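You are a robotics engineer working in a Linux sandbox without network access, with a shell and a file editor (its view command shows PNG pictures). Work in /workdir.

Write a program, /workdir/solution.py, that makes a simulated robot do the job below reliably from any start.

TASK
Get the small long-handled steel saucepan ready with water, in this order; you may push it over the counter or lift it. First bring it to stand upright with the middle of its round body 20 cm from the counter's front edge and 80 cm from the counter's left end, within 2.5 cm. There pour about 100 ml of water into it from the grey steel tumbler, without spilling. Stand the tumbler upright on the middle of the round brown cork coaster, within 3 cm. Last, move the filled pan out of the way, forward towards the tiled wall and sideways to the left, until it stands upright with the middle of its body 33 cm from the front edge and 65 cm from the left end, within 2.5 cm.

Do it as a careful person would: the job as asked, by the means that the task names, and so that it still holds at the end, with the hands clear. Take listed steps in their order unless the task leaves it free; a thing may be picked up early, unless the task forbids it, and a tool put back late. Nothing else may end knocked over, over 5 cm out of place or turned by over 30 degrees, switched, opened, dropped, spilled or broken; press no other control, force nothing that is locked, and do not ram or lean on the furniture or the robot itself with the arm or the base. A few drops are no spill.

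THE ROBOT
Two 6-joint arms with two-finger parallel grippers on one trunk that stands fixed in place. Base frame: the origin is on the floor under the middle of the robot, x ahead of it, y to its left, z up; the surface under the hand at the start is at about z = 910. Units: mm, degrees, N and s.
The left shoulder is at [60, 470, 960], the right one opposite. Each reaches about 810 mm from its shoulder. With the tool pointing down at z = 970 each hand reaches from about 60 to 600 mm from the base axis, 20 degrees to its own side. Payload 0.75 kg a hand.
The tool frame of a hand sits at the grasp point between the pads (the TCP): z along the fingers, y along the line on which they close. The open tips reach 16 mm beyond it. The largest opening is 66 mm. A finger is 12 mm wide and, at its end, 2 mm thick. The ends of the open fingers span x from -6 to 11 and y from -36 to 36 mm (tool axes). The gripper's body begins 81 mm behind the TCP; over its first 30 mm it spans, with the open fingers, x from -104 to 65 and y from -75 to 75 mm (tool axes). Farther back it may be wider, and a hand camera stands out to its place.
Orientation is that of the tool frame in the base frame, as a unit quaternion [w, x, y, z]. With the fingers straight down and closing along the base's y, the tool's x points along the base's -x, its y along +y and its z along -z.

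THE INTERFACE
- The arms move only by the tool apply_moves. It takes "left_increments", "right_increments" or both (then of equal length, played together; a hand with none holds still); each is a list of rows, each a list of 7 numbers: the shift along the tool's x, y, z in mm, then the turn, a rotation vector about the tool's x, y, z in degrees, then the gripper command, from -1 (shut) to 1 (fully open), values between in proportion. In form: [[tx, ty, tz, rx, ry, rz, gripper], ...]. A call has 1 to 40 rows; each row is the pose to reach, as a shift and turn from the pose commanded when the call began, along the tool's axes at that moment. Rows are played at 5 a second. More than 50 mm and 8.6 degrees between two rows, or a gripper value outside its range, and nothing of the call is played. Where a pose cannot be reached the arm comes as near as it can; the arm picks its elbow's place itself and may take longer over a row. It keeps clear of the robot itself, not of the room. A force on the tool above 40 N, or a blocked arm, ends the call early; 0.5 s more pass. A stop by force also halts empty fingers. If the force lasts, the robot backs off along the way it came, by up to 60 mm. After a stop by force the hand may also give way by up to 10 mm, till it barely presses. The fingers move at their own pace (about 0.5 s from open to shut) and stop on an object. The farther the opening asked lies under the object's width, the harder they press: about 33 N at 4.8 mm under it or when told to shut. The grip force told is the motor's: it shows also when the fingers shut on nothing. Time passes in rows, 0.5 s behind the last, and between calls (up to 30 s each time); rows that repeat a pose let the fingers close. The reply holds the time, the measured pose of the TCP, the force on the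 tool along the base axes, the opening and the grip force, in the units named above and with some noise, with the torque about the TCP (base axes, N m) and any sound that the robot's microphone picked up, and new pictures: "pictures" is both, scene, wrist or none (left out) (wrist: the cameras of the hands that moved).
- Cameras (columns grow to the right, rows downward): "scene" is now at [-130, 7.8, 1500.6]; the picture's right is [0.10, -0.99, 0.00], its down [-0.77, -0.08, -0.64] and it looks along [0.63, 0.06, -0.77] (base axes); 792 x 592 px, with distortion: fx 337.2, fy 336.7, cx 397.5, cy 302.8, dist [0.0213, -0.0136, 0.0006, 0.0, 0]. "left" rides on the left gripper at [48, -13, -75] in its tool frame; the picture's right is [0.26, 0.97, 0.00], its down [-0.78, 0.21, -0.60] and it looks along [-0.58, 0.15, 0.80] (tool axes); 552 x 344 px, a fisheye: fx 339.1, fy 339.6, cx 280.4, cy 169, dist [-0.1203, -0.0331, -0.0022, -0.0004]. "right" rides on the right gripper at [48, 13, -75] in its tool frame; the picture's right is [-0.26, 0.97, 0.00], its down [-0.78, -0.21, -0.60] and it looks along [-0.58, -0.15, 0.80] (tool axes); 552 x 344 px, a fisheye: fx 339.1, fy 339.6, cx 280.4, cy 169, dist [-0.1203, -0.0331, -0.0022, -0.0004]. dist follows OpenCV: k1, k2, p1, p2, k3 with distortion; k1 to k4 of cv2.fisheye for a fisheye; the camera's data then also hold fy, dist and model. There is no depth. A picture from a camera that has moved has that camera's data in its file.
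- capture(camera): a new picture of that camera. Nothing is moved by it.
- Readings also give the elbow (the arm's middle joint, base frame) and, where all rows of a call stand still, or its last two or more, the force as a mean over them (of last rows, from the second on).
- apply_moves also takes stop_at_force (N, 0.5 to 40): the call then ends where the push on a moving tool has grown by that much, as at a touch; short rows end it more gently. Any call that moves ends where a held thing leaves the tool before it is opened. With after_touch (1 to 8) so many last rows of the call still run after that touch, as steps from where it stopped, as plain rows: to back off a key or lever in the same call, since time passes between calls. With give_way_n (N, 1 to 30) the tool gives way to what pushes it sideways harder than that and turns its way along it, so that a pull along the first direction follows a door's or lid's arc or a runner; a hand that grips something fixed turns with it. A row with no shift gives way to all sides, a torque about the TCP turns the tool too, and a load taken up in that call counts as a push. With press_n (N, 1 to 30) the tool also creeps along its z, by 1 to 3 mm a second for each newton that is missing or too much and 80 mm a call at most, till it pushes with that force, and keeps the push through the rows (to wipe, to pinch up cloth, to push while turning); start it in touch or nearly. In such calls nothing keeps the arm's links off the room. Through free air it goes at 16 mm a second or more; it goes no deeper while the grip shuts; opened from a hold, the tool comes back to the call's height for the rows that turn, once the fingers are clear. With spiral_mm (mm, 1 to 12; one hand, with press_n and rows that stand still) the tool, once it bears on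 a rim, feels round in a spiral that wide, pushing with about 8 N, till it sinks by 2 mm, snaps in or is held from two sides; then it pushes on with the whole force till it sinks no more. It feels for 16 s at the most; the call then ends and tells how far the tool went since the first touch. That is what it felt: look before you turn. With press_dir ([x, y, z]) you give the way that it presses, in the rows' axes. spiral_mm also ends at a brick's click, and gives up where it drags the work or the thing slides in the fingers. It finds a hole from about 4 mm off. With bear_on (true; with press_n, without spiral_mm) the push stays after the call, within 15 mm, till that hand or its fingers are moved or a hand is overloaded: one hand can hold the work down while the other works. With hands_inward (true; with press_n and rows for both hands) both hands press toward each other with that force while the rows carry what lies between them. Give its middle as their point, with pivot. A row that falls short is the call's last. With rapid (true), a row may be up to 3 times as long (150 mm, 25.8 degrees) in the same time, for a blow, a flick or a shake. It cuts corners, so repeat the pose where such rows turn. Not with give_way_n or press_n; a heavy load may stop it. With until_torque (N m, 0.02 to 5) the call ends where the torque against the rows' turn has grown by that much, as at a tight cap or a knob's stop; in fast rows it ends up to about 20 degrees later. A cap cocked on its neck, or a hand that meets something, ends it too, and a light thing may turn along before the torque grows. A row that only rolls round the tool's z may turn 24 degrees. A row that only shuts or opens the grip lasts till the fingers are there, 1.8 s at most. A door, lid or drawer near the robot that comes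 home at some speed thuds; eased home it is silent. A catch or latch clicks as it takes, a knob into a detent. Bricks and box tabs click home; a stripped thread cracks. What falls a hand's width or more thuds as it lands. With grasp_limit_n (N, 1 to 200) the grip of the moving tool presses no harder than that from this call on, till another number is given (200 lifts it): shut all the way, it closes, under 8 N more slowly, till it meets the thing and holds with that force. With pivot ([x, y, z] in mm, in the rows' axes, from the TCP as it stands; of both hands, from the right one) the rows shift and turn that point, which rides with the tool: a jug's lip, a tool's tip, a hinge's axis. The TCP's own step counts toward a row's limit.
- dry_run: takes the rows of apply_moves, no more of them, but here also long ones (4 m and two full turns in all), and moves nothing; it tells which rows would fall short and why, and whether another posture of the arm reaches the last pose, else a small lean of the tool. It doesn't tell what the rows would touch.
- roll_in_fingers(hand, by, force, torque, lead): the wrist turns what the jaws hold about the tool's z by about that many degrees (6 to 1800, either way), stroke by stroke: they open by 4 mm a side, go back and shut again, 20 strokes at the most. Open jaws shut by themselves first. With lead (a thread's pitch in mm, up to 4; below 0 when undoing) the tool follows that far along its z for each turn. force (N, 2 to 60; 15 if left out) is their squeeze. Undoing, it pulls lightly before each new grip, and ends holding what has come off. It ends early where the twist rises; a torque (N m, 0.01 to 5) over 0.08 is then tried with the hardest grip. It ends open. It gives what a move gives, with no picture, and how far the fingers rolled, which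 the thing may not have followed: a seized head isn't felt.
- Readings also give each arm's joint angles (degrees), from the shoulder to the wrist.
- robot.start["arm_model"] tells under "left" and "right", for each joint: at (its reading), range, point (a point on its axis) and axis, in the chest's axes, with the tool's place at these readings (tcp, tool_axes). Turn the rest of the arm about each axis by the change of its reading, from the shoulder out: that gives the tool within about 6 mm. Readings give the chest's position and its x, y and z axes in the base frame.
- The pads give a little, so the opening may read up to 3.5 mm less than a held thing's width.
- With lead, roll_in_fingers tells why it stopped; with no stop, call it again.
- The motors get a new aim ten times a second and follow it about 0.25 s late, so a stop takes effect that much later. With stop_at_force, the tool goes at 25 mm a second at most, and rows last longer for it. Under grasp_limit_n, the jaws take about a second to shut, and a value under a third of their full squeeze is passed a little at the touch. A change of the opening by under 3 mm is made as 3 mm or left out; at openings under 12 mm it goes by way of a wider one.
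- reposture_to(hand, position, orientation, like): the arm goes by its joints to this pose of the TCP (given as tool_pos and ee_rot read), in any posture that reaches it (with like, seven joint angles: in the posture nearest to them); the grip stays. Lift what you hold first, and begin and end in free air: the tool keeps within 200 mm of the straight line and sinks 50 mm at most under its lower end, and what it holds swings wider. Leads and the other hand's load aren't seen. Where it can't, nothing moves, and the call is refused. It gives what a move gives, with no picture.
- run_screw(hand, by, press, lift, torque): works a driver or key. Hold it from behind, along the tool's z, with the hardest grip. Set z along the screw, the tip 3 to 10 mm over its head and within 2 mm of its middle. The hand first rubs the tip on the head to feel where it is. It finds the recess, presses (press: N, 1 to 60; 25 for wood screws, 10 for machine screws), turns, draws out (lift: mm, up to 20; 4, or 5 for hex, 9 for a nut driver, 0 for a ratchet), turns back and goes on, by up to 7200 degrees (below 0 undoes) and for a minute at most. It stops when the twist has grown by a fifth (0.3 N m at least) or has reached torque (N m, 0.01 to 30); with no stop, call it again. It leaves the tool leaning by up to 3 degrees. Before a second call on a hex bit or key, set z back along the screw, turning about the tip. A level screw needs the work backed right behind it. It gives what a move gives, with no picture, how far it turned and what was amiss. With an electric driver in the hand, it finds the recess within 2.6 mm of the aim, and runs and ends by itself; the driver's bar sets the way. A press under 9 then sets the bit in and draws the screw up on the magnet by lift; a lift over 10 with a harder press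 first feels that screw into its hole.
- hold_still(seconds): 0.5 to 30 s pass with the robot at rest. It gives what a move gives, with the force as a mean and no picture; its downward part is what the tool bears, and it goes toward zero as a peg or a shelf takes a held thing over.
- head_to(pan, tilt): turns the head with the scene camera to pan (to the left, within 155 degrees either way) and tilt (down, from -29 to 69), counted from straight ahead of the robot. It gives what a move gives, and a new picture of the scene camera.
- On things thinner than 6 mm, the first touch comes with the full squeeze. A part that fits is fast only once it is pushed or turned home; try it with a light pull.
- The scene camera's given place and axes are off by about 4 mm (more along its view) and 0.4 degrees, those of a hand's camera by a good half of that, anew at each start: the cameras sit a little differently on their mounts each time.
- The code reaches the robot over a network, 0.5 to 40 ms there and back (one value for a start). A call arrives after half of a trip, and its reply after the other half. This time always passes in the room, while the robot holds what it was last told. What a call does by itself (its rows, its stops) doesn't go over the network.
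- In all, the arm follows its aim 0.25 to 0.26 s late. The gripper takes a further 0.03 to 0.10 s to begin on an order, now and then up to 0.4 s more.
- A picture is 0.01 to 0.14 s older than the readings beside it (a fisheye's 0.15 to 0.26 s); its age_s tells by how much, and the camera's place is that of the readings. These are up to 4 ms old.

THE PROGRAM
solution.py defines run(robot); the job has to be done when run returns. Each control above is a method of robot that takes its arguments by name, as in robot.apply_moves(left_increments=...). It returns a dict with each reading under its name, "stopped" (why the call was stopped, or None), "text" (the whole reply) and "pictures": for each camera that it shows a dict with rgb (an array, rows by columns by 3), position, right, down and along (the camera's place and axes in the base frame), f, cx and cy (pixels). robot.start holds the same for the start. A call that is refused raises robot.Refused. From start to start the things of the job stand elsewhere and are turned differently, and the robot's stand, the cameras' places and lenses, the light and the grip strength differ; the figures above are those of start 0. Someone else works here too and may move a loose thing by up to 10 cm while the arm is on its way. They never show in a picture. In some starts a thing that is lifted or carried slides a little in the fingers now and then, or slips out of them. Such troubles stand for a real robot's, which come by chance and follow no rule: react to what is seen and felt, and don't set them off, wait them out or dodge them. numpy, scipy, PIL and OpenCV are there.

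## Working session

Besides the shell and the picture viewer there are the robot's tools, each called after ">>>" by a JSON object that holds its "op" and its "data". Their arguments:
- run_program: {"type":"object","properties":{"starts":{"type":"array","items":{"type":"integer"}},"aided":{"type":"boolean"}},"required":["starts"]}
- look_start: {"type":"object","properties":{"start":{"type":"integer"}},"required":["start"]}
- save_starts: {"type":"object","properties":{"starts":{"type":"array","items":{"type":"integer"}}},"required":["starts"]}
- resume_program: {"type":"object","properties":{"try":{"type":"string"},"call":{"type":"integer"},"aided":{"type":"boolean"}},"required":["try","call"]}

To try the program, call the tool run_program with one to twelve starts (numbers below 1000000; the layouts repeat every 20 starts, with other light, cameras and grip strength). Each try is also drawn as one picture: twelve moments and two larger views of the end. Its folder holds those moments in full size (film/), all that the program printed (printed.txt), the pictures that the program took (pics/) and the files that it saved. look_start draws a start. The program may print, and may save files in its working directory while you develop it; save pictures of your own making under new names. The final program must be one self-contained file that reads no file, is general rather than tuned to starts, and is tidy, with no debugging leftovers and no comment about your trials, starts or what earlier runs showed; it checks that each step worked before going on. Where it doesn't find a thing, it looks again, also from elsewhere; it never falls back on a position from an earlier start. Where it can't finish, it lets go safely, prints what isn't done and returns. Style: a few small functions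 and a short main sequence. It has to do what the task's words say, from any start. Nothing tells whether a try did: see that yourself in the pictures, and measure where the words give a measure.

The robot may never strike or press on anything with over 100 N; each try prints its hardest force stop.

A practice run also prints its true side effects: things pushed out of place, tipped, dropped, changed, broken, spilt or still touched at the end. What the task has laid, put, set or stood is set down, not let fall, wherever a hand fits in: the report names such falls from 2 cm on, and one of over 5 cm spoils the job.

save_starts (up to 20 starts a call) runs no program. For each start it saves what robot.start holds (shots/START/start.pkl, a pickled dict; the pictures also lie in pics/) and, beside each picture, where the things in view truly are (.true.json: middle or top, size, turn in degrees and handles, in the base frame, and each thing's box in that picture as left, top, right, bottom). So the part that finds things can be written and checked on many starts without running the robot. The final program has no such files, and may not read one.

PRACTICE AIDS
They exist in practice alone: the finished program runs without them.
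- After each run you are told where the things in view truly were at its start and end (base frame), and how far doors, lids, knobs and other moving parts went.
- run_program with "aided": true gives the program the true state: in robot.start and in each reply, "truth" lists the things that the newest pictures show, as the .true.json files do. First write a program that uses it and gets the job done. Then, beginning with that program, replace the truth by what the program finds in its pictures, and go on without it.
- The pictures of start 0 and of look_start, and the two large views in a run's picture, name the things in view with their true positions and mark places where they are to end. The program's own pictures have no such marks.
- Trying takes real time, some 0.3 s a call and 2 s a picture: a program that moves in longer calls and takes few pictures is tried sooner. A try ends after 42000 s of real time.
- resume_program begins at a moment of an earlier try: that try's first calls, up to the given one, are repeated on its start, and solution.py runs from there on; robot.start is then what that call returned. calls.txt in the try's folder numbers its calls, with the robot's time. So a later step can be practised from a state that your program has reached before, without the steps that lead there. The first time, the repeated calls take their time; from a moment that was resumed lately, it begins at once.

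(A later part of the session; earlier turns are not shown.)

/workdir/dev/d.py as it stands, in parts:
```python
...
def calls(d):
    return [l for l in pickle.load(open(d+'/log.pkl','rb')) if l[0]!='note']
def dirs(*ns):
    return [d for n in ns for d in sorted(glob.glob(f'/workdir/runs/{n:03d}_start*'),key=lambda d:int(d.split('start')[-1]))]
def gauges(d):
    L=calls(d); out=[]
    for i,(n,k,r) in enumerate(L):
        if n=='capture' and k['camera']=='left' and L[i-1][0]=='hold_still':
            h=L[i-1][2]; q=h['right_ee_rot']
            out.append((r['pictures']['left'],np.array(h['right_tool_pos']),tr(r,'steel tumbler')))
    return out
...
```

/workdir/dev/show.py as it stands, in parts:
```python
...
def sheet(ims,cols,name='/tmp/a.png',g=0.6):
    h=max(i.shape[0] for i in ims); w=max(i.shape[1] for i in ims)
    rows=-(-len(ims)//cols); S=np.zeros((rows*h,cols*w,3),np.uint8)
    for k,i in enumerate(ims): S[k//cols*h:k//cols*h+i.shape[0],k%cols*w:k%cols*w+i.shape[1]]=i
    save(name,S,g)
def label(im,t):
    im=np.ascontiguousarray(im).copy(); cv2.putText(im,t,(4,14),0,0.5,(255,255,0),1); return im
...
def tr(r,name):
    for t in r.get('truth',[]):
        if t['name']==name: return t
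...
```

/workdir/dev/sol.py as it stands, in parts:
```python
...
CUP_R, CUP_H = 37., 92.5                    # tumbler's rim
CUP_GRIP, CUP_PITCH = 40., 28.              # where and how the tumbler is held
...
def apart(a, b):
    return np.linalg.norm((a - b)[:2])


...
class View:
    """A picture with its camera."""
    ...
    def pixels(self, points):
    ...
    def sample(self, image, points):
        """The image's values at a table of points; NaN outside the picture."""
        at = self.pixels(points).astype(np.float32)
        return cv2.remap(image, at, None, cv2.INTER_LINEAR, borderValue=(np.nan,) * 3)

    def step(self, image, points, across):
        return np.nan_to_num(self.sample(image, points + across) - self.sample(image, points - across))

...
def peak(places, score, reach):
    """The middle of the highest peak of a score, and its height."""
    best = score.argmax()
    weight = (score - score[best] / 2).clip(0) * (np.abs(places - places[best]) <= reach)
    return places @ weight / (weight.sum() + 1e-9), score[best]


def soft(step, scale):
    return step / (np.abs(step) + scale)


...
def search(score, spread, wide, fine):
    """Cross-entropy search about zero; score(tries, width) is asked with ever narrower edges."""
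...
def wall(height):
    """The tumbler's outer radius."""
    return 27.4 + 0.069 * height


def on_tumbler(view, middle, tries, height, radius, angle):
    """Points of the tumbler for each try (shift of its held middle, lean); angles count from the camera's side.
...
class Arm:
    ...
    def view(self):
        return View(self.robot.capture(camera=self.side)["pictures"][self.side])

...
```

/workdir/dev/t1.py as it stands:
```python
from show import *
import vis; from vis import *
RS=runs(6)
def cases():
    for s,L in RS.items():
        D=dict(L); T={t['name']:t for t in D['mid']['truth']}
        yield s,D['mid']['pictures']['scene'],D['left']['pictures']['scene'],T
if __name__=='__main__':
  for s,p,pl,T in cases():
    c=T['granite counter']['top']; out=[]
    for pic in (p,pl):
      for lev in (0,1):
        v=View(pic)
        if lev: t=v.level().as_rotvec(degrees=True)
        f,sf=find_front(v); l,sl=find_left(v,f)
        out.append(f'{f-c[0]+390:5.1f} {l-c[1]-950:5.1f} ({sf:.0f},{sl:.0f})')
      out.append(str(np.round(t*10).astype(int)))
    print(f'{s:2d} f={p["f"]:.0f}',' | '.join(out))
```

```bash
cd /workdir; cat dev/show.py; cat dev/t3.py; cat dev/layouts.py; cd dev; python layouts.py; cat ../runs/009_start0/out.txt | cut -c1-200 | head -150
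```

```text
import sys,pickle,glob,numpy as np,cv2
from cam import *
def load(run): return pickle.load(open(glob.glob(f'/workdir/runs/{int(run):03d}_*')[0]+'/log.pkl','rb'))
def sheet(ims,cols,name='/tmp/a.png',g=0.6):
    h=max(i.shape[0] for i in ims); w=max(i.shape[1] for i in ims)
    rows=-(-len(ims)//cols); S=np.zeros((rows*h,cols*w,3),np.uint8)
    for k,i in enumerate(ims): S[k//cols*h:k//cols*h+i.shape[0],k%cols*w:k%cols*w+i.shape[1]]=i
    save(name,S,g)
def label(im,t):
    im=np.ascontiguousarray(im).copy(); cv2.putText(im,t,(4,14),0,0.5,(255,255,0),1); return im
def circ(c,r,n=60):
    a=np.linspace(0,2*np.pi,n,endpoint=False); return np.array(c,float)+r*np.c_[np.cos(a),np.sin(a),0*a]
def dots(im,uv,col=(255,0,0)):
    for u,v in uv:
        if 0<=round(u)<im.shape[1] and 0<=round(v)<im.shape[0]: im[int(round(v)),int(round(u))]=col
def runs(n):
    out={}
    for d in glob.glob(f'/workdir/runs/{int(n):03d}_start*'):
        try: out[int(d.split('start')[-1])]=pickle.load(open(d+'/log.pkl','rb'))
        except Exception as e: pass
    return dict(sorted(out.items()))
def tr(r,name):
    for t in r.get('truth',[]):
        if t['name']==name: return t
np.set_printoptions(precision=1,suppress=True,linewidth=200)
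from t1 import *
import time
def allcases():
    for s,p,pl,T in cases(): yield s,p,T
    for s in range(20): yield 100+s,start(s)['pictures']['scene'],truth(s)
if __name__=='__main__':
  for s,p,T in allcases():
    c=np.array(T['granite counter']['top']); f,l=c[0]-390,c[1]+950
    v=View(p); v.level(); area=[(f+30,f+560),(l-1400,l-330)]
    out=[]; t0=time.time()
    for fn,name,off in ((find_pan,'milk pan',[-3,-74.5,0]),(find_cup,'steel tumbler',0),(find_mat,'coaster',0)):
        q,sc,(s2,x2,y2)=fn(v,area); e=(q-T[name]['centre']-off)[:2]
        out.append(f'{e[0]:5.1f}{e[1]:6.1f} {sc:.2f}/{s2:.2f}@{x2-f:3.0f},{l-y2:4.0f}')
    print(f'{s:3d}',' | '.join(out))
  print(time.time()-t0)
import sys; sys.path.insert(0,'/workdir/dev')
from show import *
from lib import unit
ims=[]
for s in range(20):
    T=truth(s)
    c=np.array(T['granite counter']['top']); f,l=c[0]-390,c[1]+950
    def g(n):
        return np.array(T[n]['centre'][:2]) if n in T else None
    names=[n for n in T if 'coaster' in n]
    P=g('milk pan'); 
    if P is not None: P=P-74.5*unit(90)[:2]-3*unit(0)[:2]
    C=g('steel tumbler'); M=g(names[0]) if names else None
    g1=np.array([f+200,l-800]); g2=np.array([f+330,l-650]); SR=np.array([60,-470]); SL=np.array([60,470])
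    n=np.linalg.norm
    def seg(a,b,p):
        t=np.clip((p-a)@(b-a)/((b-a)@(b-a)),0,1); return n(a+t*(b-a)-p)
    o=lambda x: '   -' if x is None else '%4.0f'%x
    print(s,f,l,'pan',P,'cup',C,'mat',M,'| DR g1',o(n(g1-SR)),'cup',o(n(C-SR)),'mat',o(None if M is None else n(M-SR)),'| DL pan',o(None if P is None else n(P-SL)),'g1',o(n(g1-SL)),'g2',o(n(g2-SL)),'| path-cup',o(None if P is None else seg(P,g1,C)),'path-mat',o(None if P is None or M is None else seg(P,g1,M)),'p2-mat',o(None if M is None else seg(g1,g2,M)),'cup-mat',o(None if M is None else n(C-M)))
    im=np.zeros((330,400,3),np.uint8); k=0.36
    px=lambda p:(int(200-p[1]*k),int(320-p[0]*k))
    cv2.line(im,px((f,600)),px((f,-600)),(120,120,120))
    for S in(SR,SL): cv2.circle(im,px(S),4,(255,255,255),-1)
    if P is not None: cv2.circle(im,px(P),int(70*k),(255,255,255),1); cv2.line(im,px(P+[0,70]),px(P+[0,218]),(255,255,255),3)
    cv2.circle(im,px(g1),int(70*k),(0,255,0),1);cv2.circle(im,px(g2),int(70*k),(0,160,160),1)
    cv2.circle(im,px(C),int(38*k),(80,160,255),-1)
    if M is not None: cv2.circle(im,px(M),int(50*k),(230,160,60),-1)
    for nme,t in T.items():
        if 'centre' in t and 'size' in t and 'yaw' in t and nme not in('milk pan','steel tumbler')+tuple(names) and t['centre'][2]>905 and max(t['size'][:2])<400 and t['centre'][0]<900:
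            cv2.polylines(im,[np.int32([px(np.array(t['centre'][:2])+a*t['size'][0]/2*unit(t['yaw'])[:2]+b*t['size'][1]/2*unit(t['yaw']+90)[:2]) for a,b in((1,1),(1,-1),(-1,-1),(-1,1))])],True,(255,80,80))
    ims.append(label(im,str(s)))
sheet(ims,4,g=1)
0 280.0 850.0 pan [441.  128.5] cup [ 436. -160.] mat [595. -35.] | DR g1  668 cup  487 mat  690 | DL pan  512 g1  594 g2  613 | path-cup  215 path-mat  143 p2-mat  143 cup-mat  202
1 230.0 900.0 pan [368.  127.5] cup [393. -10.] mat [ 579. -166.] | DR g1  680 cup  568 mat  601 | DL pan  461 g1  523 g2  546 | path-cup  116 path-mat  305 p2-mat  305 cup-mat  243
2 230.0 800.0 pan [369.  217.5] cup [ 358. -249.] mat [ 640. -165.] | DR g1  598 cup  371 mat  655 | DL pan  399 g1  598 g2  594 | path-cup  259 path-mat  267 p2-mat  267 cup-mat  294
3 230.0 800.0 pan [360.   85.5] cup [ 380. -168.] mat [ 623. -189.] | DR g1  598 cup  440 mat  629 | DL pan  488 g1  598 g2  594 | path-cup  175 path-mat  270 p2-mat  270 cup-mat  244
4 230.0 900.0 pan [328.  155.5] cup [ 409. -177.] mat [ 664. -121.] | DR g1  680 cup  456 mat  698 | DL pan  413 g1  523 g2  546 | path-cup  278 path-mat  322 p2-mat  322 cup-mat  261
5 280.0 850.0 pan [547.   95.5] cup [ 486. -269.] mat [ 716. -111.] | DR g1  668 cup  471 mat  748 | DL pan  614 g1  594 g2  613 | path-cup  319 path-mat  267 p2-mat  284 cup-mat  279
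6 280.0 750.0 pan [427.  119.5] cup [ 387. -247.] mat [ 716. -258.] | DR g1  594 cup  396 mat  689 | DL pan  507 g1  668 g2  663 | path-cup  218 path-mat  315 p2-mat  315 cup-mat  329
7 280.0 950.0 pan [429.  290.5] cup [ 505. -160.] mat [ 634. -130.] | DR g1  749 cup  542 mat  667 | DL pan  410 g1  528 g2  576 | path-cup  311 path-mat  320 p2-mat  320 cup-mat  132
8 230.0 800.0 pan [386.  145.5] cup [458. -72.] mat [ 565. -240.] | DR g1  598 cup  563 mat  555 | DL pan  460 g1  598 g2  594 | path-cup   77 path-mat  275 p2-mat  275 cup-mat  199
9 230.0 700.0 pan [344.  106.5] cup [ 437. -335.] mat [ 618. -225.] | DR g1  523 cup  400 mat  609 | DL pan  461 g1  680 g2  653 | path-cup  235 path-mat  226 p2-mat  224 cup-mat  212
10 280.0 750.0 pan [342.  138.5] cup [ 495. -350.] mat [ 505. -237.] | DR g1  594 cup  451 mat  502 | DL pan  435 g1  668 g2  663 | path-cup  300 path-mat  189 p2-mat  189 cup-mat  113
11 230.0 700.0 pan [305.  114.5] cup [ 404. -365.] mat [ 639. -232.] | DR g1  523 cup  360 mat  626 | DL pan  432 g1  680 g2  653 | path-cup  266 path-mat  247 p2-mat  244 cup-mat  270
12 230.0 800.0 pan [296.  180.5] cup [ 490. -239.] mat [ 635. -244.] | DR g1  598 cup  488 mat  618 | DL pan  374 g1  598 g2  594 | path-cup  246 path-mat  319 p2-mat  319 cup-mat  145
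13 330.0 700.0 pan [437.   20.5] cup [ 426. -209.] mat [ 760. -234.] | DR g1  598 cup  450 mat  739 | DL pan  587 g1  739 g2  732 | path-cup  151 path-mat  266 p2-mat  262 cup-mat  335
14 230.0 700.0 pan [382.   67.5] cup [ 445. -251.] mat [ 636. -248.] | DR g1  523 cup  443 mat  617 | DL pan  515 g1  680 g2  653 | path-cup  152 path-mat  254 p2-mat  253 cup-mat  191
15 230.0 850.0 pan [405.  232.5] cup [ 316. -100.] mat [573. -20.] | DR g1  638 cup  450 mat  682 | DL pan  419 g1  560 g2  568 | path-cup  188 path-mat  159 p2-mat  154 cup-mat  269
16 230.0 700.0 pan [305.   92.5] cup [ 406. -225.] mat [ 612. -389.] | DR g1  523 cup  424 mat  558 | DL pan  450 g1  680 g2  653 | path-cup  127 path-mat  342 p2-mat  342 cup-mat  263
17 230.0 950.0 pan [355.  178.5] cup [352.   8.] mat [ 652. -100.] | DR g1  722 cup  560 mat  698 | DL pan  415 g1  489 g2  528 | path-cup  160 path-mat  334 p2-mat  334 cup-mat  319
18 280.0 950.0 pan [421.  372.5] cup [ 567. -136.] mat [555.   6.] | DR g1  749 cup  607 mat  687 | DL pan  374 g1  528 g2  576 | path-cup  299 path-mat  162 p2-mat  162 cup-mat  143
19 330.0 700.0 pan [447.   87.5] cup [ 509. -277.] mat [ 705. -291.] | DR g1  598 cup  489 mat  669 | DL pan  544 g1  739 g2  732 | path-cup  178 path-mat  259 p2-mat  259 cup-mat  196
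  1 apply t=3 l n=13 p=[263.1, 473.0, 1166.9] q=[-2, -25, 94, 1, 112, -1] F=15 op=65.9
  2 apply t=4 r n=4 p=[264.9, -469.5, 1167.1] q=[0, -25, 94, 0, 112, 0] F=15 op=65.9
  3 head_ P=[441, 128, 959] y90 t0 T=[436, -160, 957] y-61 t0
   ## corner [280.6  843.47 910.  ] 0.6850994
  4 captu scene P=[441, 128, 959] y90 t0 T=[436, -160, 957] y-61 t0
   ## spot_tumbler [ 432.78 -156.62  910.  ] 0.784977
  5 apply t=10 r n=19 p=[378.9, -219.1, 1069.5] q=[27, -20, 129, 67, 24, -78] F=7 op=65.9
  6 captu scene P=[441, 128, 959] y90 t0 T=[436, -160, 957] y-61 t0
   ## spot_tumbler [ 432.73 -156.5   910.  ] 0.7875947
  7 apply t=11 r n=4 p=[384.1, -219.9, 1059.5] q=[27, -18, 130, 70, 24, -81] F=6 op=65.9
  8 apply t=14 r n=8 p=[384.9, -221.2, 960.1] q=[27, -6, 140, 120, 26, -135] F=8 op=65.9
  9 captu right P=[441, 128, 959] y90 t0 T=[436, -160, 957] y-61 t0
   ## outline [-1.03 -6.95 40.2 ] 0.7015258
 10 apply t=15 r n=4 p=[390.7, -214.7, 944.9] q=[27, -2, 139, 124, 27, -140] F=12 op=65.9
 11 apply t=16 r n=5 p=[409.1, -192.1, 951.0] q=[29, 2, 134, 125, 26, -140] F=12 op=65.9
 12 captu right P=[441, 128, 959] y90 t0 T=[436, -160, 957] y-61 t0
   ## outline [-0.72 -6.56 40.56] 0.65049297
 13 apply t=18 r n=6 p=[433.6, -163.0, 951.9] q=[32, 7, 126, 124, 23, -137] F=14 op=65.9
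   ## grip miss [1.59 0.06 1.34]
 14 apply t=20 r n=6 p=[435.1, -162.8, 951.4] q=[32, 7, 126, 125, 22, -137] F=6 op=60.7
 15 captu right P=[441, 128, 959] y90 t0 T=[440, -161, 957] y-64 t0
 16 apply t=23 r n=11 p=[435.2, -161.7, 1040.1] q=[32, -2, 116, 66, 20, -75] F=10 op=60.5
 17 apply t=24 r n=4 p=[433.6, -162.0, 1062.3] q=[32, -4, 115, 64, 20, -73] F=11 op=60.5
 18 apply t=27 r n=10 p=[421.8, -338.2, 1068.1] q=[11, -25, 134, 66, 19, -73] F=14 op=60.5
 19 captu scene P=[441, 128, 959] y90 t0 T=[427, -338, 1073] y-86 t3
   ## spot_pan [441.27 130.03 910.  ] 0.88338923
   ## handle 93.79536018203702 0.16182327
 20 apply t=32 l n=22 p=[438.0, 270.7, 1113.4] q=[17, 7, 74, 23, 90, -71] F=18 op=65.9
 21 apply t=33 l n=4 p=[442.4, 267.3, 1049.5] q=[17, 8, 86, 24, 80, -76] F=7 op=65.9
 22 captu scene P=[441, 128, 959] y90 t0 T=[426, -338, 1072] y-86 t3
   ## spot_pan [441.09 130.   910.  ] 0.88111925
   ## handle 94.03208109421723 0.21429285
 23 apply t=35 l n=4 p=[442.0, 269.7, 1044.7] q=[17, 8, 86, 24, 79, -77] F=7 op=65.9
 24 captu left P=[441, 128, 959] y90 t0 T=[425, -338, 1072] y-86 t3
 25 apply t=36 l n=7 p=[440.3, 271.3, 983.7] q=[17, 10, 96, 26, 69, -82] F=6 op=65.9
 26 apply t=38 l n=4 p=[440.6, 270.1, 979.8] q=[17, 10, 96, 26, 68, -82] F=7 op=65.9
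 27 apply t=40 l n=6 p=[441.0, 270.1, 979.6] q=[17, 10, 97, 26, 68, -82] F=7 op=27.5
 28 captu left P=[442, 129, 959] y89 t0 T=[425, -338, 1072] y-86 t3
 29 captu scene P=[442, 129, 959] y89 t0 T=[425, -338, 1072] y-86 t3
   ## spot_pan [441.48 130.25 910.  ] 0.8947561
 30 apply t=42 l n=7 p=[420.4, 238.8, 971.8] q=[24, 6, 103, 23, 58, -61] F=16 op=27.3
 31 apply t=44 l n=8 p=[397.1, 192.8, 980.2] q=[35, 3, 106, 13, 50, -32] F=11 op=27.3
 32 apply t=46 l n=8 p=[377.4, 144.6, 991.4] q=[46, 4, 102, -1, 48, 1] F=17 op=27.1
 33 captu scene P=[477, 46, 966] y135 t3 T=[425, -338, 1072] y-86 t3
   ## spot_pan [480.77  48.06 910.  ] 0.60318834
 34 apply t=48 l n=6 p=[377.7, 143.2, 992.1] q=[46, 4, 102, -1, 48, 1] F=8 op=65.9
 35 apply t=50 l n=8 p=[380.5, 140.0, 1084.7] q=[46, 4, 84, -1, 68, 1] F=8 op=65.9
 36 apply t=54 l n=14 p=[260.1, 475.1, 1170.6] q=[-4, -26, 94, 2, 112, -3] F=8 op=65.9
 37 captu scene P=[476, 48, 959] y134 t0 T=[424, -338, 1073] y-86 t3
   ## spot_pan [475.61  50.8  910.  ] 0.6439802
   ## pan off by [-4.98  7.33  0.  ]
 38 captu scene P=[476, 48, 959] y134 t0 T=[424, -338, 1073] y-86 t3
   ## spot_pan [475.62  50.77 910.  ] 0.65106255
 39 apply t=59 r n=26 p=[263.9, 116.7, 1055.8] q=[71, 19, 85, -4, 15, 3] F=20 op=60.5
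 40 apply t=61 r n=4 p=[260.1, 121.3, 1059.9] q=[71, 20, 84, 0, 15, 0] F=14 op=60.5
 41 apply t=64 l n=15 p=[226.1, 171.1, 1225.6] q=[62, 2, 54, -1, 118, 1] F=22 op=65.9
 42 hold_ t=66 r n=0 p=[259.8, 122.1, 1060.1] q=[71, 20, 84, 0, 15, 0] F=11 op=60.5
 43 captu left P=[476, 48, 959] y134 t0 T=[264, 125, 1067] y-45 t1
 44 apply t=70 r n=16 p=[521.1, 12.3, 1060.7] q=[51, 28, 79, -92, 16, 74] F=17 op=60.5
 45 captu scene P=[476, 48, 959] y134 t0 T=[525, 13, 1066] y-76 t25
   ## spot_pan [475.1   51.58 910.  ] 0.65618134
 46 apply t=78 r n=40 p=[527.9, -2.4, 1040.9] q=[50, 28, 82, -106, 16, 43] F=3 op=60.5
 47 hold_ t=81 r n=0 p=[527.7, -2.2, 1040.6] q=[50, 28, 82, -106, 16, 43] F=2 op=60.5
   ## tilt 64 63.53089802496135
 48 captu scene P=[476, 48, 959] y134 t0 T=[529, 1, 1043] y-75 t64
 49 apply t=84 r n=16 p=[522.7, 7.8, 1054.0] q=[51, 28, 80, -95, 16, 76] F=11 op=60.3
 50 apply t=86 r n=4 p=[523.4, 9.7, 1060.3] q=[51, 28, 79, -93, 17, 75] F=8 op=60.3
 51 apply t=89 r n=16 p=[261.1, 122.1, 1051.8] q=[72, 20, 84, -3, 15, 2] F=7 op=60.5
 52 apply t=91 r n=4 p=[258.1, 123.3, 1053.7] q=[72, 20, 84, 0, 15, -1] F=17 op=60.3
 53 apply t=92 r n=4 p=[260.2, 120.4, 1063.3] q=[71, 19, 84, 1, 14, 0] F=23 op=60.3
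 54 apply t=93 l n=4 p=[230.5, 171.4, 1224.0] q=[60, 3, 54, 0, 118, 0] F=11 op=65.9
 55 hold_ t=95 r n=0 p=[260.3, 119.9, 1063.5] q=[71, 19, 84, 1, 14, 0] F=18 op=60.3
 56 captu left P=[476, 48, 959] y134 t0 T=[264, 122, 1070] y-45 t2
 57 apply t=98 r n=16 p=[522.4, 6.2, 1079.3] q=[50, 26, 79, -92, 16, 75] F=14 op=60.3
 58 apply t=100 r n=4 p=[525.5, 7.8, 1063.4] q=[50, 28, 79, -94, 16, 75] F=11 op=60.3
 59 captu scene P=[476, 48, 959] y134 t0 T=[530, 8, 1069] y-77 t26
   ## spot_pan [475.49  51.05 910.  ] 0.6954848
 60 apply t=108 r n=40 p=[524.0, -1.2, 1038.0] q=[50, 28, 83, -105, 16, 32] F=4 op=60.3
 61 hold_ t=111 r n=0 p=[524.1, -1.1, 1038.3] q=[50, 28, 83, -105, 16, 32] F=4 op=60.3
   ## tilt 72 71.63457273990922
 62 captu scene P=[476, 48, 959] y134 t0 T=[525, 2, 1039] y-76 t72
 63 apply t=115 r n=16 p=[523.5, 9.3, 1060.2] q=[51, 28, 79, -92, 16, 73] F=15 op=60.3
 64 apply t=116 r n=4 p=[522.9, 11.4, 1063.8] q=[51, 28, 78, -94, 16, 75] F=6 op=60.3
 65 apply t=120 r n=16 p=[262.1, 120.5, 1040.2] q=[71, 21, 85, -3, 15, 2] F=10 op=60.3
 66 apply t=121 r n=4 p=[259.0, 121.3, 1053.0] q=[71, 20, 84, 0, 15, 0] F=10 op=60.3
 67 apply t=122 r n=4 p=[258.7, 120.6, 1062.2] q=[71, 19, 84, 0, 15, 0] F=10 op=60.3
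 68 apply t=124 l n=4 p=[229.9, 172.0, 1225.0] q=[60, 3, 53, 0, 118, 0] F=18 op=65.9
 69 hold_ t=125 r n=0 p=[258.7, 120.7, 1064.1] q=[71, 19, 84, 0, 15, 0] F=10 op=60.3
 70 captu left P=[476, 48, 959] y134 t0 T=[263, 123, 1071] y-45 t1
 71 apply t=129 l n=15 p=[261.9, 470.1, 1165.8] q=[-1, -25, 94, 1, 112, -1] F=12 op=65.9
 72 captu scene P=[476, 48, 959] y134 t0 T=[263, 123, 1073] y-45 t2
   ## spot_coaster [604.33 -36.49 910.  ] 0.6031918
 73 apply t=133 r n=20 p=[526.6, -121.4, 1072.2] q=[32, 12, 94, 54, 19, -58] F=17 op=60.3
 74 apply t=134 r n=4 p=[530.8, -119.9, 1060.0] q=[32, 13, 93, 47, 18, -53] F=17 op=60.3
 75 captu scene P=[476, 48, 959] y134 t0 T=[536, -119, 1066] y-69 t1
   ## spot_coaster [604.19 -36.21 910.  ] 0.61974585
 76 apply t=138 r n=15 p=[608.5, -34.4, 987.6] q=[36, 39, 65, 36, 17, -41] F=23 op=60.3
 77 captu scene P=[476, 48, 959] y134 t0 T=[613, -33, 993] y-69 t1
   ## spot_tumbler [554.97 -41.5  910.  ] 0.3998488
 78 apply t=140 r n=8 p=[604.7, -34.6, 960.8] q=[36, 40, 69, 48, 14, -52] F=6 op=60.3
 79 apply t=142 r n=4 p=[603.8, -34.2, 957.8] q=[36, 40, 69, 50, 13, -55] F=7 op=60.3
 80 apply t=144 r n=6 p=[603.6, -34.0, 957.9] q=[36, 40, 69, 51, 13, -56] F=1 op=65.9
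 81 apply t=147 r n=11 p=[552.9, -89.0, 960.0] q=[34, 27, 91, 80, 12, -86] F=19 op=65.9
 82 apply t=149 r n=8 p=[525.6, -118.5, 1057.0] q=[33, 13, 93, 42, 19, -48] F=12 op=65.9
 83 apply t=153 r n=18 p=[255.0, -476.8, 1172.8] q=[-4, -27, 94, 2, 113, -3] F=8 op=65.9
 84 captu scene P=[476, 48, 959] y134 t0 T=[609, -32, 963] y-69 t0
   ## spot_tumbler [613.48 -29.85 910.  ] 0.71198106
   ## tumbler off by [ 9.28  6.36 -0.  ]
 85 captu scene P=[476, 48, 959] y134 t0 T=[609, -32, 963] y-69 t0
   ## spot_pan [475.5  50.9 910. ] 0.7555637
   ## handle 170.84336695852843 0.031890787
 86 apply t=156 l n=13 p=[375.2, 153.3, 1112.1] q=[45, 1, 82, 0, 72, -1] F=15 op=65.9
 87 apply t=157 l n=4 p=[380.1, 147.1, 1052.3] q=[45, 2, 93, 0, 59, -1] F=7 op=65.9
 88 apply t=159 l n=4 p=[378.1, 152.1, 1042.1] q=[45, 2, 95, 1, 59, -2] F=7 op=65.9
 89 captu scene P=[476, 48, 959] y134 t0 T=[609, -32, 963] y-69 t0
   ## spot_pan [475.34  50.95 910.  ] 0.7256815
   ## handle 169.99998688604413 0.024146006
 90 apply t=160 l n=4 p=[378.1, 152.1, 1042.0] q=[45, 2, 95, 1, 59, -2] F=5 op=65.9
 91 captu left P=[476, 48, 959] y134 t0 T=[609, -32, 963] y-69 t0
 92 apply t=162 l n=7 p=[379.3, 151.0, 988.5] q=[45, 3, 104, 0, 47, -1] F=6 op=65.9
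 93 apply t=163 l n=4 p=[377.7, 151.3, 982.2] q=[45, 4, 104, 0, 47, -1] F=5 op=65.9
 94 apply t=165 l n=6 p=[377.8, 151.2, 980.5] q=[45, 4, 104, 1, 47, -1] F=6 op=27.3
 95 captu left P=[476, 49, 959] y134 t0 T=[609, -32, 963] y-69 t0
 96 captu scene P=[476, 49, 959] y134 t0 T=[609, -32, 963] y-69 t0
   ## spot_pan [475.61  51.2  910.  ] 0.7582476
 97 apply t=167 l n=6 p=[398.0, 174.4, 980.7] q=[41, 4, 104, 1, 48, -2] F=5 op=27.3
 98 apply t=169 l n=7 p=[432.0, 208.8, 981.0] q=[35, 5, 103, 0, 48, -1] F=16 op=27.3
 99 apply t=171 l n=6 p=[454.7, 230.4, 981.8] q=[31, 6, 101, 0, 48, 0] F=16 op=27.3
100 apply t=173 l n=6 p=[484.7, 256.9, 983.3] q=[27, 9, 98, 0, 49, 0] F=17 op=27.3
101 captu scene P=[612, 195, 961] y153 t1 T=[609, -32, 963] y-69 t0
   ## spot_pan [612.21 195.72 910.  ] 0.8550934
102 apply t=174 l n=6 p=[486.2, 257.4, 984.2] q=[27, 9, 97, 0, 49, 1] F=13 op=65.9
103 apply t=177 l n=8 p=[490.9, 255.5, 1077.3] q=[27, 9, 79, 0, 70, 1] F=8 op=65.9
104 apply t=180 l n=12 p=[258.1, 472.1, 1171.8] q=[-2, -27, 94, 2, 112, -1] F=7 op=65.9
105 captu scene P=[611, 195, 959] y153 t0 T=[609, -32, 963] y-69 t0
   ## spot_pan [610.79 195.75 910.  ] 0.9105999
   ## pan off by [ 0.2   2.28 -0.  ]
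```

```bash
cd /workdir/dev; cat > g1.py <<'E'
from d import *
ims=[]
for d in dirs(9,10)[:4]:
    for p,tcp,t in gauges(d):
        im=np.array(p['rgb'])[20:200,170:350]
        ims.append(cv2.resize(im,None,fx=2,fy=2,interpolation=cv2.INTER_CUBIC))
sheet(ims,3) if True else None
E
python g1.py; nproc
```

```text
2
```

View /tmp/a.png

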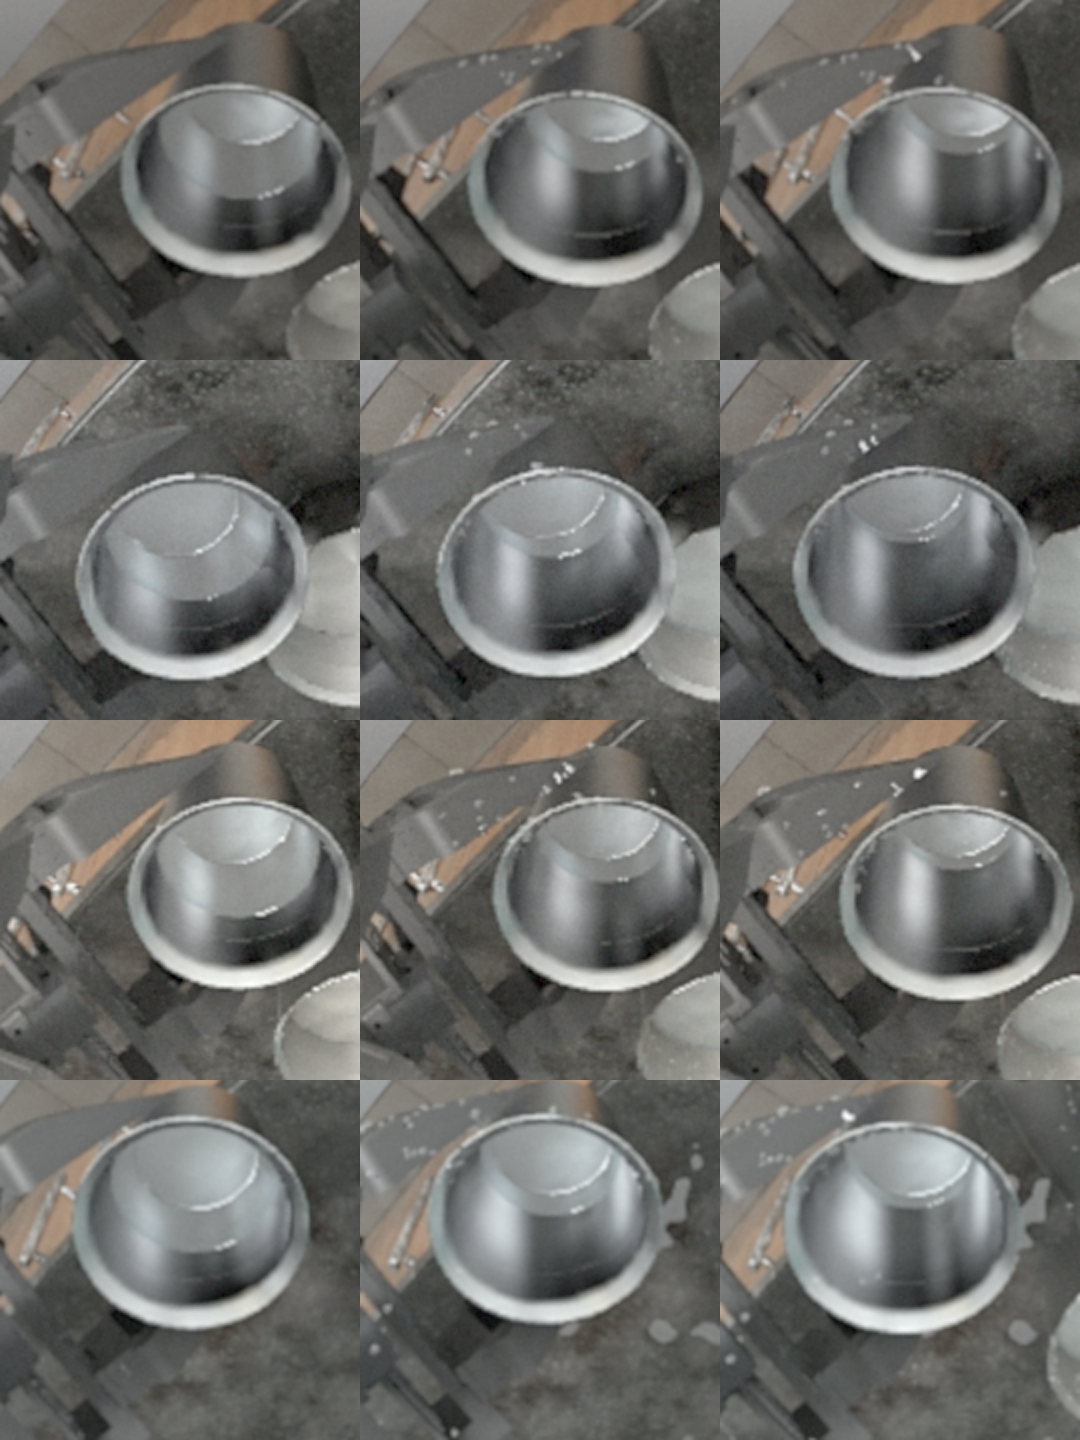

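```bash
cd /workdir/dev; cat > g2.py <<'E'
from d import *
from sol import *
import time
def sight_mouth(view, middle, full=False):
    ring, far = np.arange(0., 360, 7.5), np.linspace(110, 250, 24)
    low = np.linspace(120, 240, 16)
    def score(tries, width):
        points, out, axis = on_tumbler(view, middle, tries, CUP_H, CUP_R, ring)
        steps = [view.step(view.light, points, -out * width)]
        points, out, axis = on_tumbler(view, middle, tries, 87.5, 32.8, far)
        steps.append(view.step(view.light, points, (axis + out) * width * .7))
        s = soft(np.hstack(steps), .15).mean(1)
        if full:
            points, out, axis = on_tumbler(view, middle, tries, 2., 26.5, low)
            s = s + .25*soft(np.minimum(view.step(view.light, points + out*width, -out*width), view.step(view.light, points - out*width, out*width)), .05).mean(1)
        return s
    return search(score, (12, 12, 8, .04, .04), 5, .8)
def unwrap(view,middle,fit,image,hs,angs):
    H,A=np.meshgrid(hs,angs,indexing='ij')
    pts=on_tumbler(view,middle,fit[None],H.ravel(),wall(H.ravel())-.6,A.ravel())[0].reshape(*H.shape,3)
    return view.sample(image,pts)
if __name__=='__main__':
  ims=[]
  for d in dirs(9,10):
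    for p,tcp,t in gauges(d):
        v=View(p); t0=time.time(); fit,q=sight_mouth(v,tcp)
        print(d[-7:],fit[:3],np.degrees(fit[3:]),'%.2f'%q,'%.1f'%(time.time()-t0))
        u=unwrap(v,tcp,fit,v.rgb,np.arange(96,-12,-.5),np.arange(90,270,1.))
        ims.append(label(np.nan_to_num(u).clip(0,255).astype(np.uint8),d.split('start')[-1]))
  sheet(ims,6)
E
python g2.py
```

```text
_start0 [14.  11.2  2.7] [-2.6 -2.9] 0.78 0.2
_start0 [14.4 12.1  2.1] [-3.  -4.2] 0.76 0.1
_start0 [14.9 10.8  0.9] [-3.2 -2.9] 0.74 0.1
_start1 [  7.4 -12.2  12.5] [-0.1 11.2] 0.77 0.1
_start1 [  8.4 -11.2  11.8] [0.2 9.1] 0.77 0.1
_start1 [  8.2 -12.2  11.7] [ 0.8 10. ] 0.76 0.1
_start5 [14.4 11.3  0.1] [0.4 1.3] 0.82 0.1
_start5 [14.7 11.6  0.1] [-0.9  0.9] 0.82 0.1
_start5 [13.8 11.6 -0.2] [0.8 0.2] 0.81 0.1
_start7 [-8.  11.8  5.4] [-3.3  1.4] 0.73 0.1
_start7 [-7.5 10.1  4.1] [-0.2  2.6] 0.73 0.1
_start7 [-4.9  9.8  1.9] [-3.5  1.5] 0.73 0.1
_start8 [ 4.1 -4.9  4.3] [ 0.9 -1.6] 0.79 0.1
_start8 [ 3.2 -4.8  4.8] [ 0.2 -2. ] 0.77 0.1
_start8 [ 4.8 -5.8  3.4] [-0.2 -1.4] 0.78 0.1
start11 [-7.5 21.6  5.2] [ 1.1 -5.1] 0.83 0.1
start11 [  3.1   3.9 -19.3] [ 1.9 -6.5] 0.48 0.1
start11 [  4.    4.7 -19.5] [ -0.6 -16.6] 0.43 0.1
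start13 [-3.2  9.1 12.7] [-5.3 -1.9] 0.72 0.1
start13 [-2.9  7.9 11.8] [-3.7 -5.1] 0.73 0.1
start13 [-1.6 -6.7 -2.7] [7.9 2.6] 0.54 0.1
start15 [-1.4  4.8 13.9] [ 0.4 -1.7] 0.70 0.1
start15 [-0.   6.1 15.6] [-1.3 -7.1] 0.65 0.1
start15 [-2.1  4.7 17.3] [-2.9 -7.1] 0.65 0.2
start18 [11.4 -5.5 -4.2] [3.9 2.4] 0.76 0.1
start18 [13.4 -6.7 -4.7] [3.  2.9] 0.77 0.1
start18 [12.3 -6.4 -4.2] [3.9 3.1] 0.78 0.1
```

View /tmp/a.png

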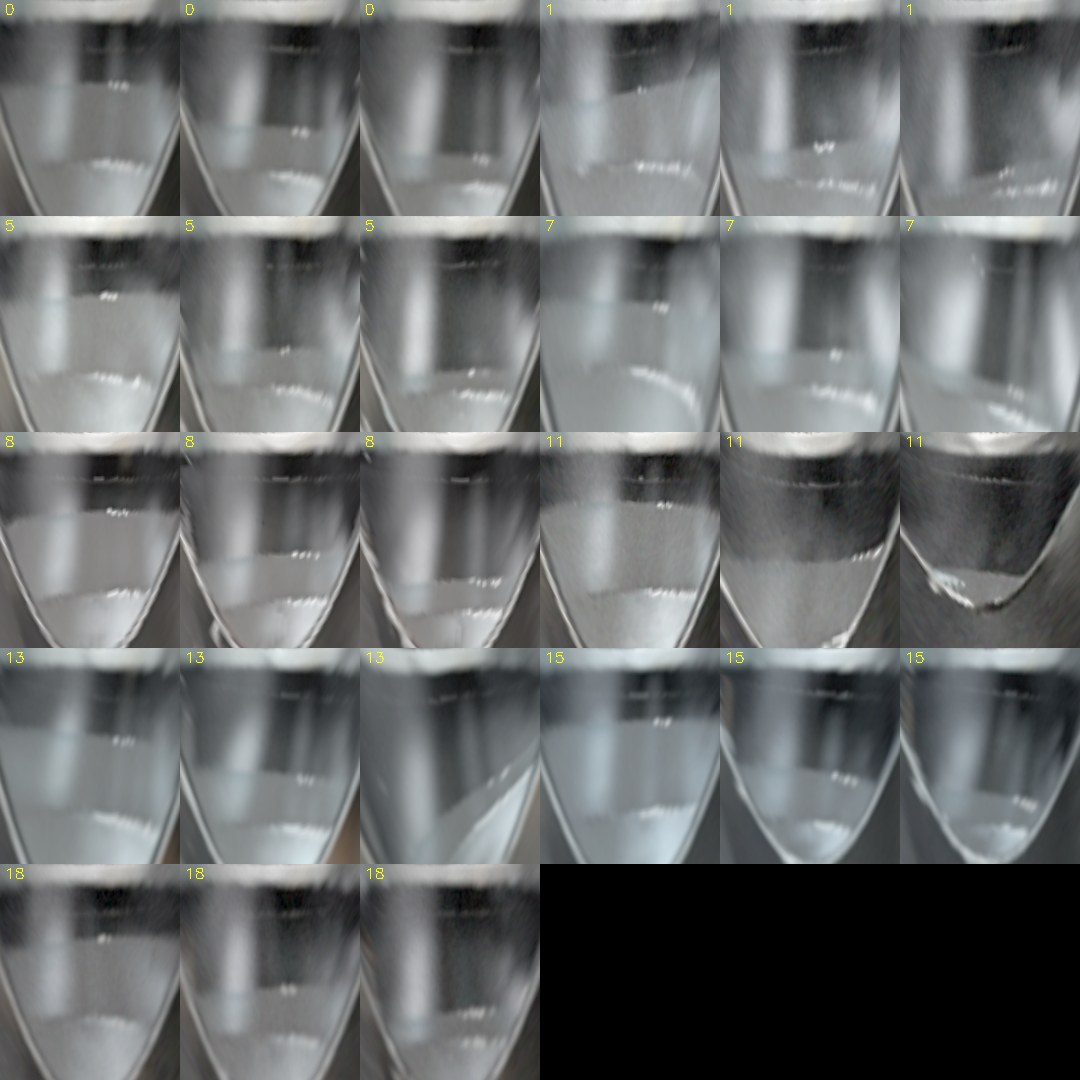

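```bash
cd /workdir/dev; cat > g3.py <<'E'
from d import *
from sol import *
import time,sys
def volume(level, tilt=0.):
    h, a = np.meshgrid(np.arange(2.25, 87, .5), np.linspace(-.99, .99, 100))
    r = wall(h) - .6
    wet = h - level < np.tan(np.radians(tilt)) * (a * r - (wall(level) - .6))
    return (wet * 2 * r * r * np.sqrt(1 - a * a)).sum() * .5 * .02 / 1000
def sight_mouth(view, middle, wf=1., prior=0., R=CUP_R, wc=1.):
    ring, far = np.arange(0., 360, 7.5), np.linspace(110, 250, 24)
    heights, arc = np.tile(np.linspace(5, 50, 10), 2), np.linspace(-60, 60, 16)
    graze = np.degrees(np.arccos(wall(view.eye[2]-middle[2]+CUP_GRIP) / apart(view.eye, middle))) * np.repeat([1, -1], 10)
    def score(tries, width):
        points, out, axis = on_tumbler(view, middle, tries, CUP_H, R, ring)
        s = soft(view.step(view.light, points, -out * width),.15).sum(1)
        points, out, axis = on_tumbler(view, middle, tries, 87.5, 32.8, far)
        s += wc*soft(view.step(view.light, points, (axis + out) * width * .7),.15).sum(1)
        points, out, axis = on_tumbler(view, middle, tries, np.r_[heights,np.full(16,2.)], np.r_[wall(heights),np.full(16,27.)], np.r_[graze,arc])
        s += wf*soft(np.abs(view.step(view.rgb, points, out * width)),10).mean(2).sum(1)
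        return s/(48+24*wc+36*wf) - prior*(tries[:,3:]**2).sum(1)
    return search(score, (12, 12, 8, .04, .04), 5, .8)
def level(view,middle,fit):
    hs=np.arange(5,78,.25); H,A=np.meshgrid(hs,np.arange(140,221,2.),indexing='ij')
    pts,out,axis=on_tumbler(view,middle,fit[None],H.ravel(),wall(H.ravel())-.6,A.ravel())
    pts=pts.reshape(*H.shape,3)
    st=view.step(view.light,pts,-2*axis[0])
    return peak(hs,soft(st,.2).mean(1),3)
from g2 import unwrap
def data():
    out=[]
    for d in dirs(9,10):
        L=calls(d); tl=[tr(r,'steel tumbler')['tilt'] for i,(n,k,r) in enumerate(L) if n=='capture' and k['camera']=='scene' and L[i-1][0]=='hold_still']
        for j,(p,tcp,t) in enumerate(gauges(d)):
            s=int(d.split('start')[-1])
            if t['tilt']<5: out.append((s,j,View(p),tcp,t,tl[j-1] if j else None))
    return out
if __name__=='__main__':
  print([(t,round(volume(87,t))) for t in range(40,86,4)],[(h,round(volume(h))) for h in range(10,80,10)])
  D=data(); ims=[]
  for s,j,v,tcp,t,tl in D:
        fit,q=sight_mouth(v,tcp); h,c=level(v,tcp,fit)
        print(s,j,t['tilt'],fit[:3],np.degrees(fit[3:]),'q %.2f h %.1f c %.2f V %.0f'%(q,h,c,volume(h)), '' if tl is None else 'tilt %d kept %.0f'%(tl,volume(87,tl)))
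        u=unwrap(v,tcp,fit,v.rgb,np.arange(96,-12,-.5),np.arange(90,270,1.))
        u=np.nan_to_num(u).clip(0,255).astype(np.uint8); u[int((96-h)*2),::6]=(255,0,0)
        ims.append(label(u,str(s)))
  sheet(ims,6)
E
python g3.py
```

```text
[(40, 153), (44, 142), (48, 129), (52, 114), (56, 97), (60, 79), (64, 62), (68, 46), (72, 32), (76, 19), (80, 9), (84, 2)] [(10, 19), (20, 43), (30, 69), (40, 95), (50, 123), (60, 153), (70, 184)]
0 0 1 [15.  10.4  1.7] [-3.3 -2.5] q 0.64 h 54.8 c 0.51 V 138 
0 1 2 [15.2 10.7  0.6] [-3.4 -3.3] q 0.64 h 73.1 c 0.52 V 193 tilt 64 kept 62
0 2 1 [15.1 10.4  0.6] [-3.3 -2.5] q 0.65 h 73.0 c 0.50 V 193 tilt 72 kept 32
5 0 3 [15.1 10.5 -0.7] [-0.   1.9] q 0.72 h 57.2 c 0.60 V 144 
5 1 4 [16.5  9.7 -1.7] [-2.2  2. ] q 0.73 h 72.1 c 0.47 V 190 tilt 65 kept 58
5 2 2 [14.1 10.4 -0.8] [0.7 1.2] q 0.70 h 73.4 c 0.57 V 195 tilt 73 kept 28
7 0 4 [-5.9  2.9 -3.1] [2.2 7.6] q 0.55 h 76.1 c 0.47 V 203 
7 1 2 [-5.9  8.3  2.7] [-1.4  3.9] q 0.66 h 24.8 c 0.40 V 56 tilt 66 kept 54
7 2 1 [-6.9  8.4  1.5] [-1.1  3.1] q 0.65 h 72.5 c 0.38 V 192 tilt 73 kept 28
8 0 2 [ 4.5 -5.7  3.6] [ 0.7 -1. ] q 0.65 h 57.2 c 0.62 V 144 
8 1 2 [ 4.2 -6.1  3.7] [-0.6 -1.1] q 0.62 h 73.6 c 0.50 V 195 tilt 63 kept 66
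8 2 2 [ 4.1 -6.4  3.6] [ 0.1 -0.6] q 0.62 h 73.8 c 0.51 V 196 tilt 70 kept 39
11 0 4 [-6.8 20.8  4.2] [ 0.8 -4.4] q 0.71 h 60.6 c 0.56 V 154 
13 0 2 [-2.8  7.7 11.6] [-5.5 -0.9] q 0.60 h 51.0 c 0.44 V 126 
15 0 2 [ 3.9 -1.7  8.4] [-3.3  2.5] q 0.51 h 54.8 c 0.57 V 138 
18 0 4 [13.2 -7.4 -6.2] [3.  3.3] q 0.62 h 59.3 c 0.62 V 151 
18 1 4 [14.1 -7.3 -5.4] [2.7 3.3] q 0.64 h 73.1 c 0.59 V 193 tilt 63 kept 66
18 2 4 [14.1 -7.4 -5.9] [2.8 3.3] q 0.64 h 72.9 c 0.56 V 193 tilt 71 kept 35
```

View /tmp/a.png

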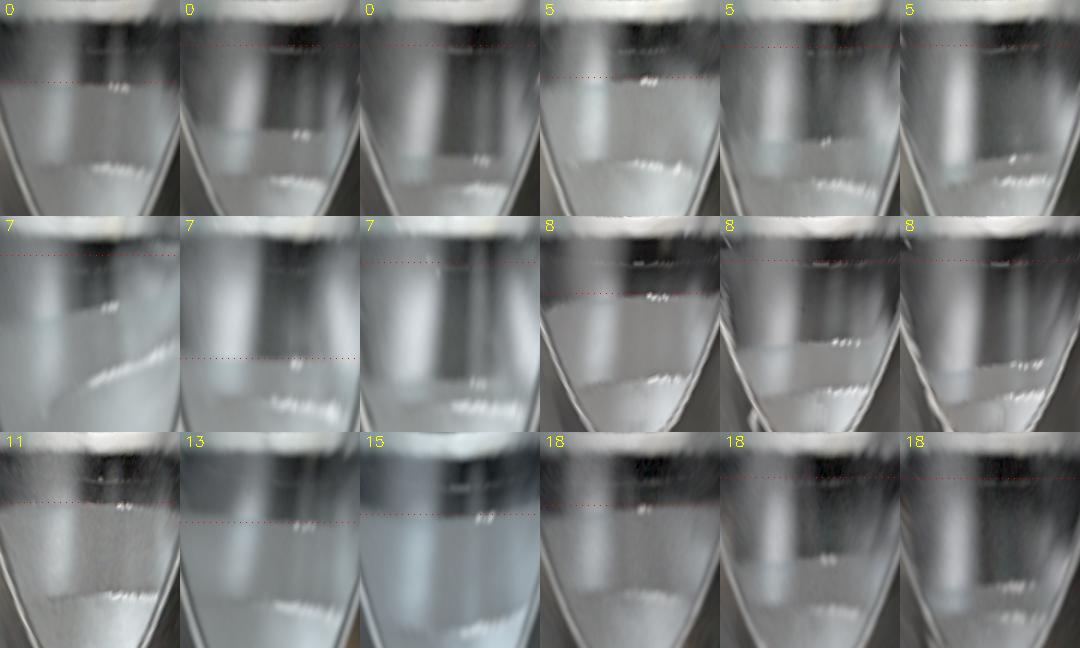

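```bash
cd /workdir/dev; cat > g4.py <<'E'
from g3 import *
import g2
def overlay(v,tcp,fit,k=4,half=75):
    c=v.pixels(on_tumbler(v,tcp,fit[None],70.,0.,np.array([0.]))[0])[0,0].round().astype(int)
    rgb=np.pad(v.rgb,((100,100),(100,100),(0,0)))
    im=cv2.resize(rgb[c[1]-half+100:c[1]+half+100,c[0]-half+100:c[0]+half+100],None,fx=k,fy=k,interpolation=cv2.INTER_CUBIC).clip(0,255).astype(np.uint8)
    for h,r,a,col in ((CUP_H,CUP_R,np.arange(0,360,10.),(255,0,0)),(87.5,32.8,np.arange(90,271,10.),(0,255,0)),(2,27,np.arange(-80,81,10.),(255,255,0)),(72,31.8,np.arange(120,241,10.),(0,255,255))):
        uv=v.pixels(on_tumbler(v,tcp,fit[None],h,r,a)[0])[0]
        for u in (uv-c+half+.5)*k-.5: cv2.circle(im,tuple(np.round(u).astype(int)),1,col,-1)
    return im
if __name__=='__main__':
  ims=[]
  for d in dirs(9,10):
    s=int(d.split('start')[-1])
    if s in (1,7,15,8):
        p,tcp,t=gauges(d)[0]; v=View(p); fit,q=g2.sight_mouth(v,tcp); ims.append(label(overlay(v,tcp,fit),str(s)))
  sheet(ims,2)
E
python g4.py
```

```text
(no output)
```

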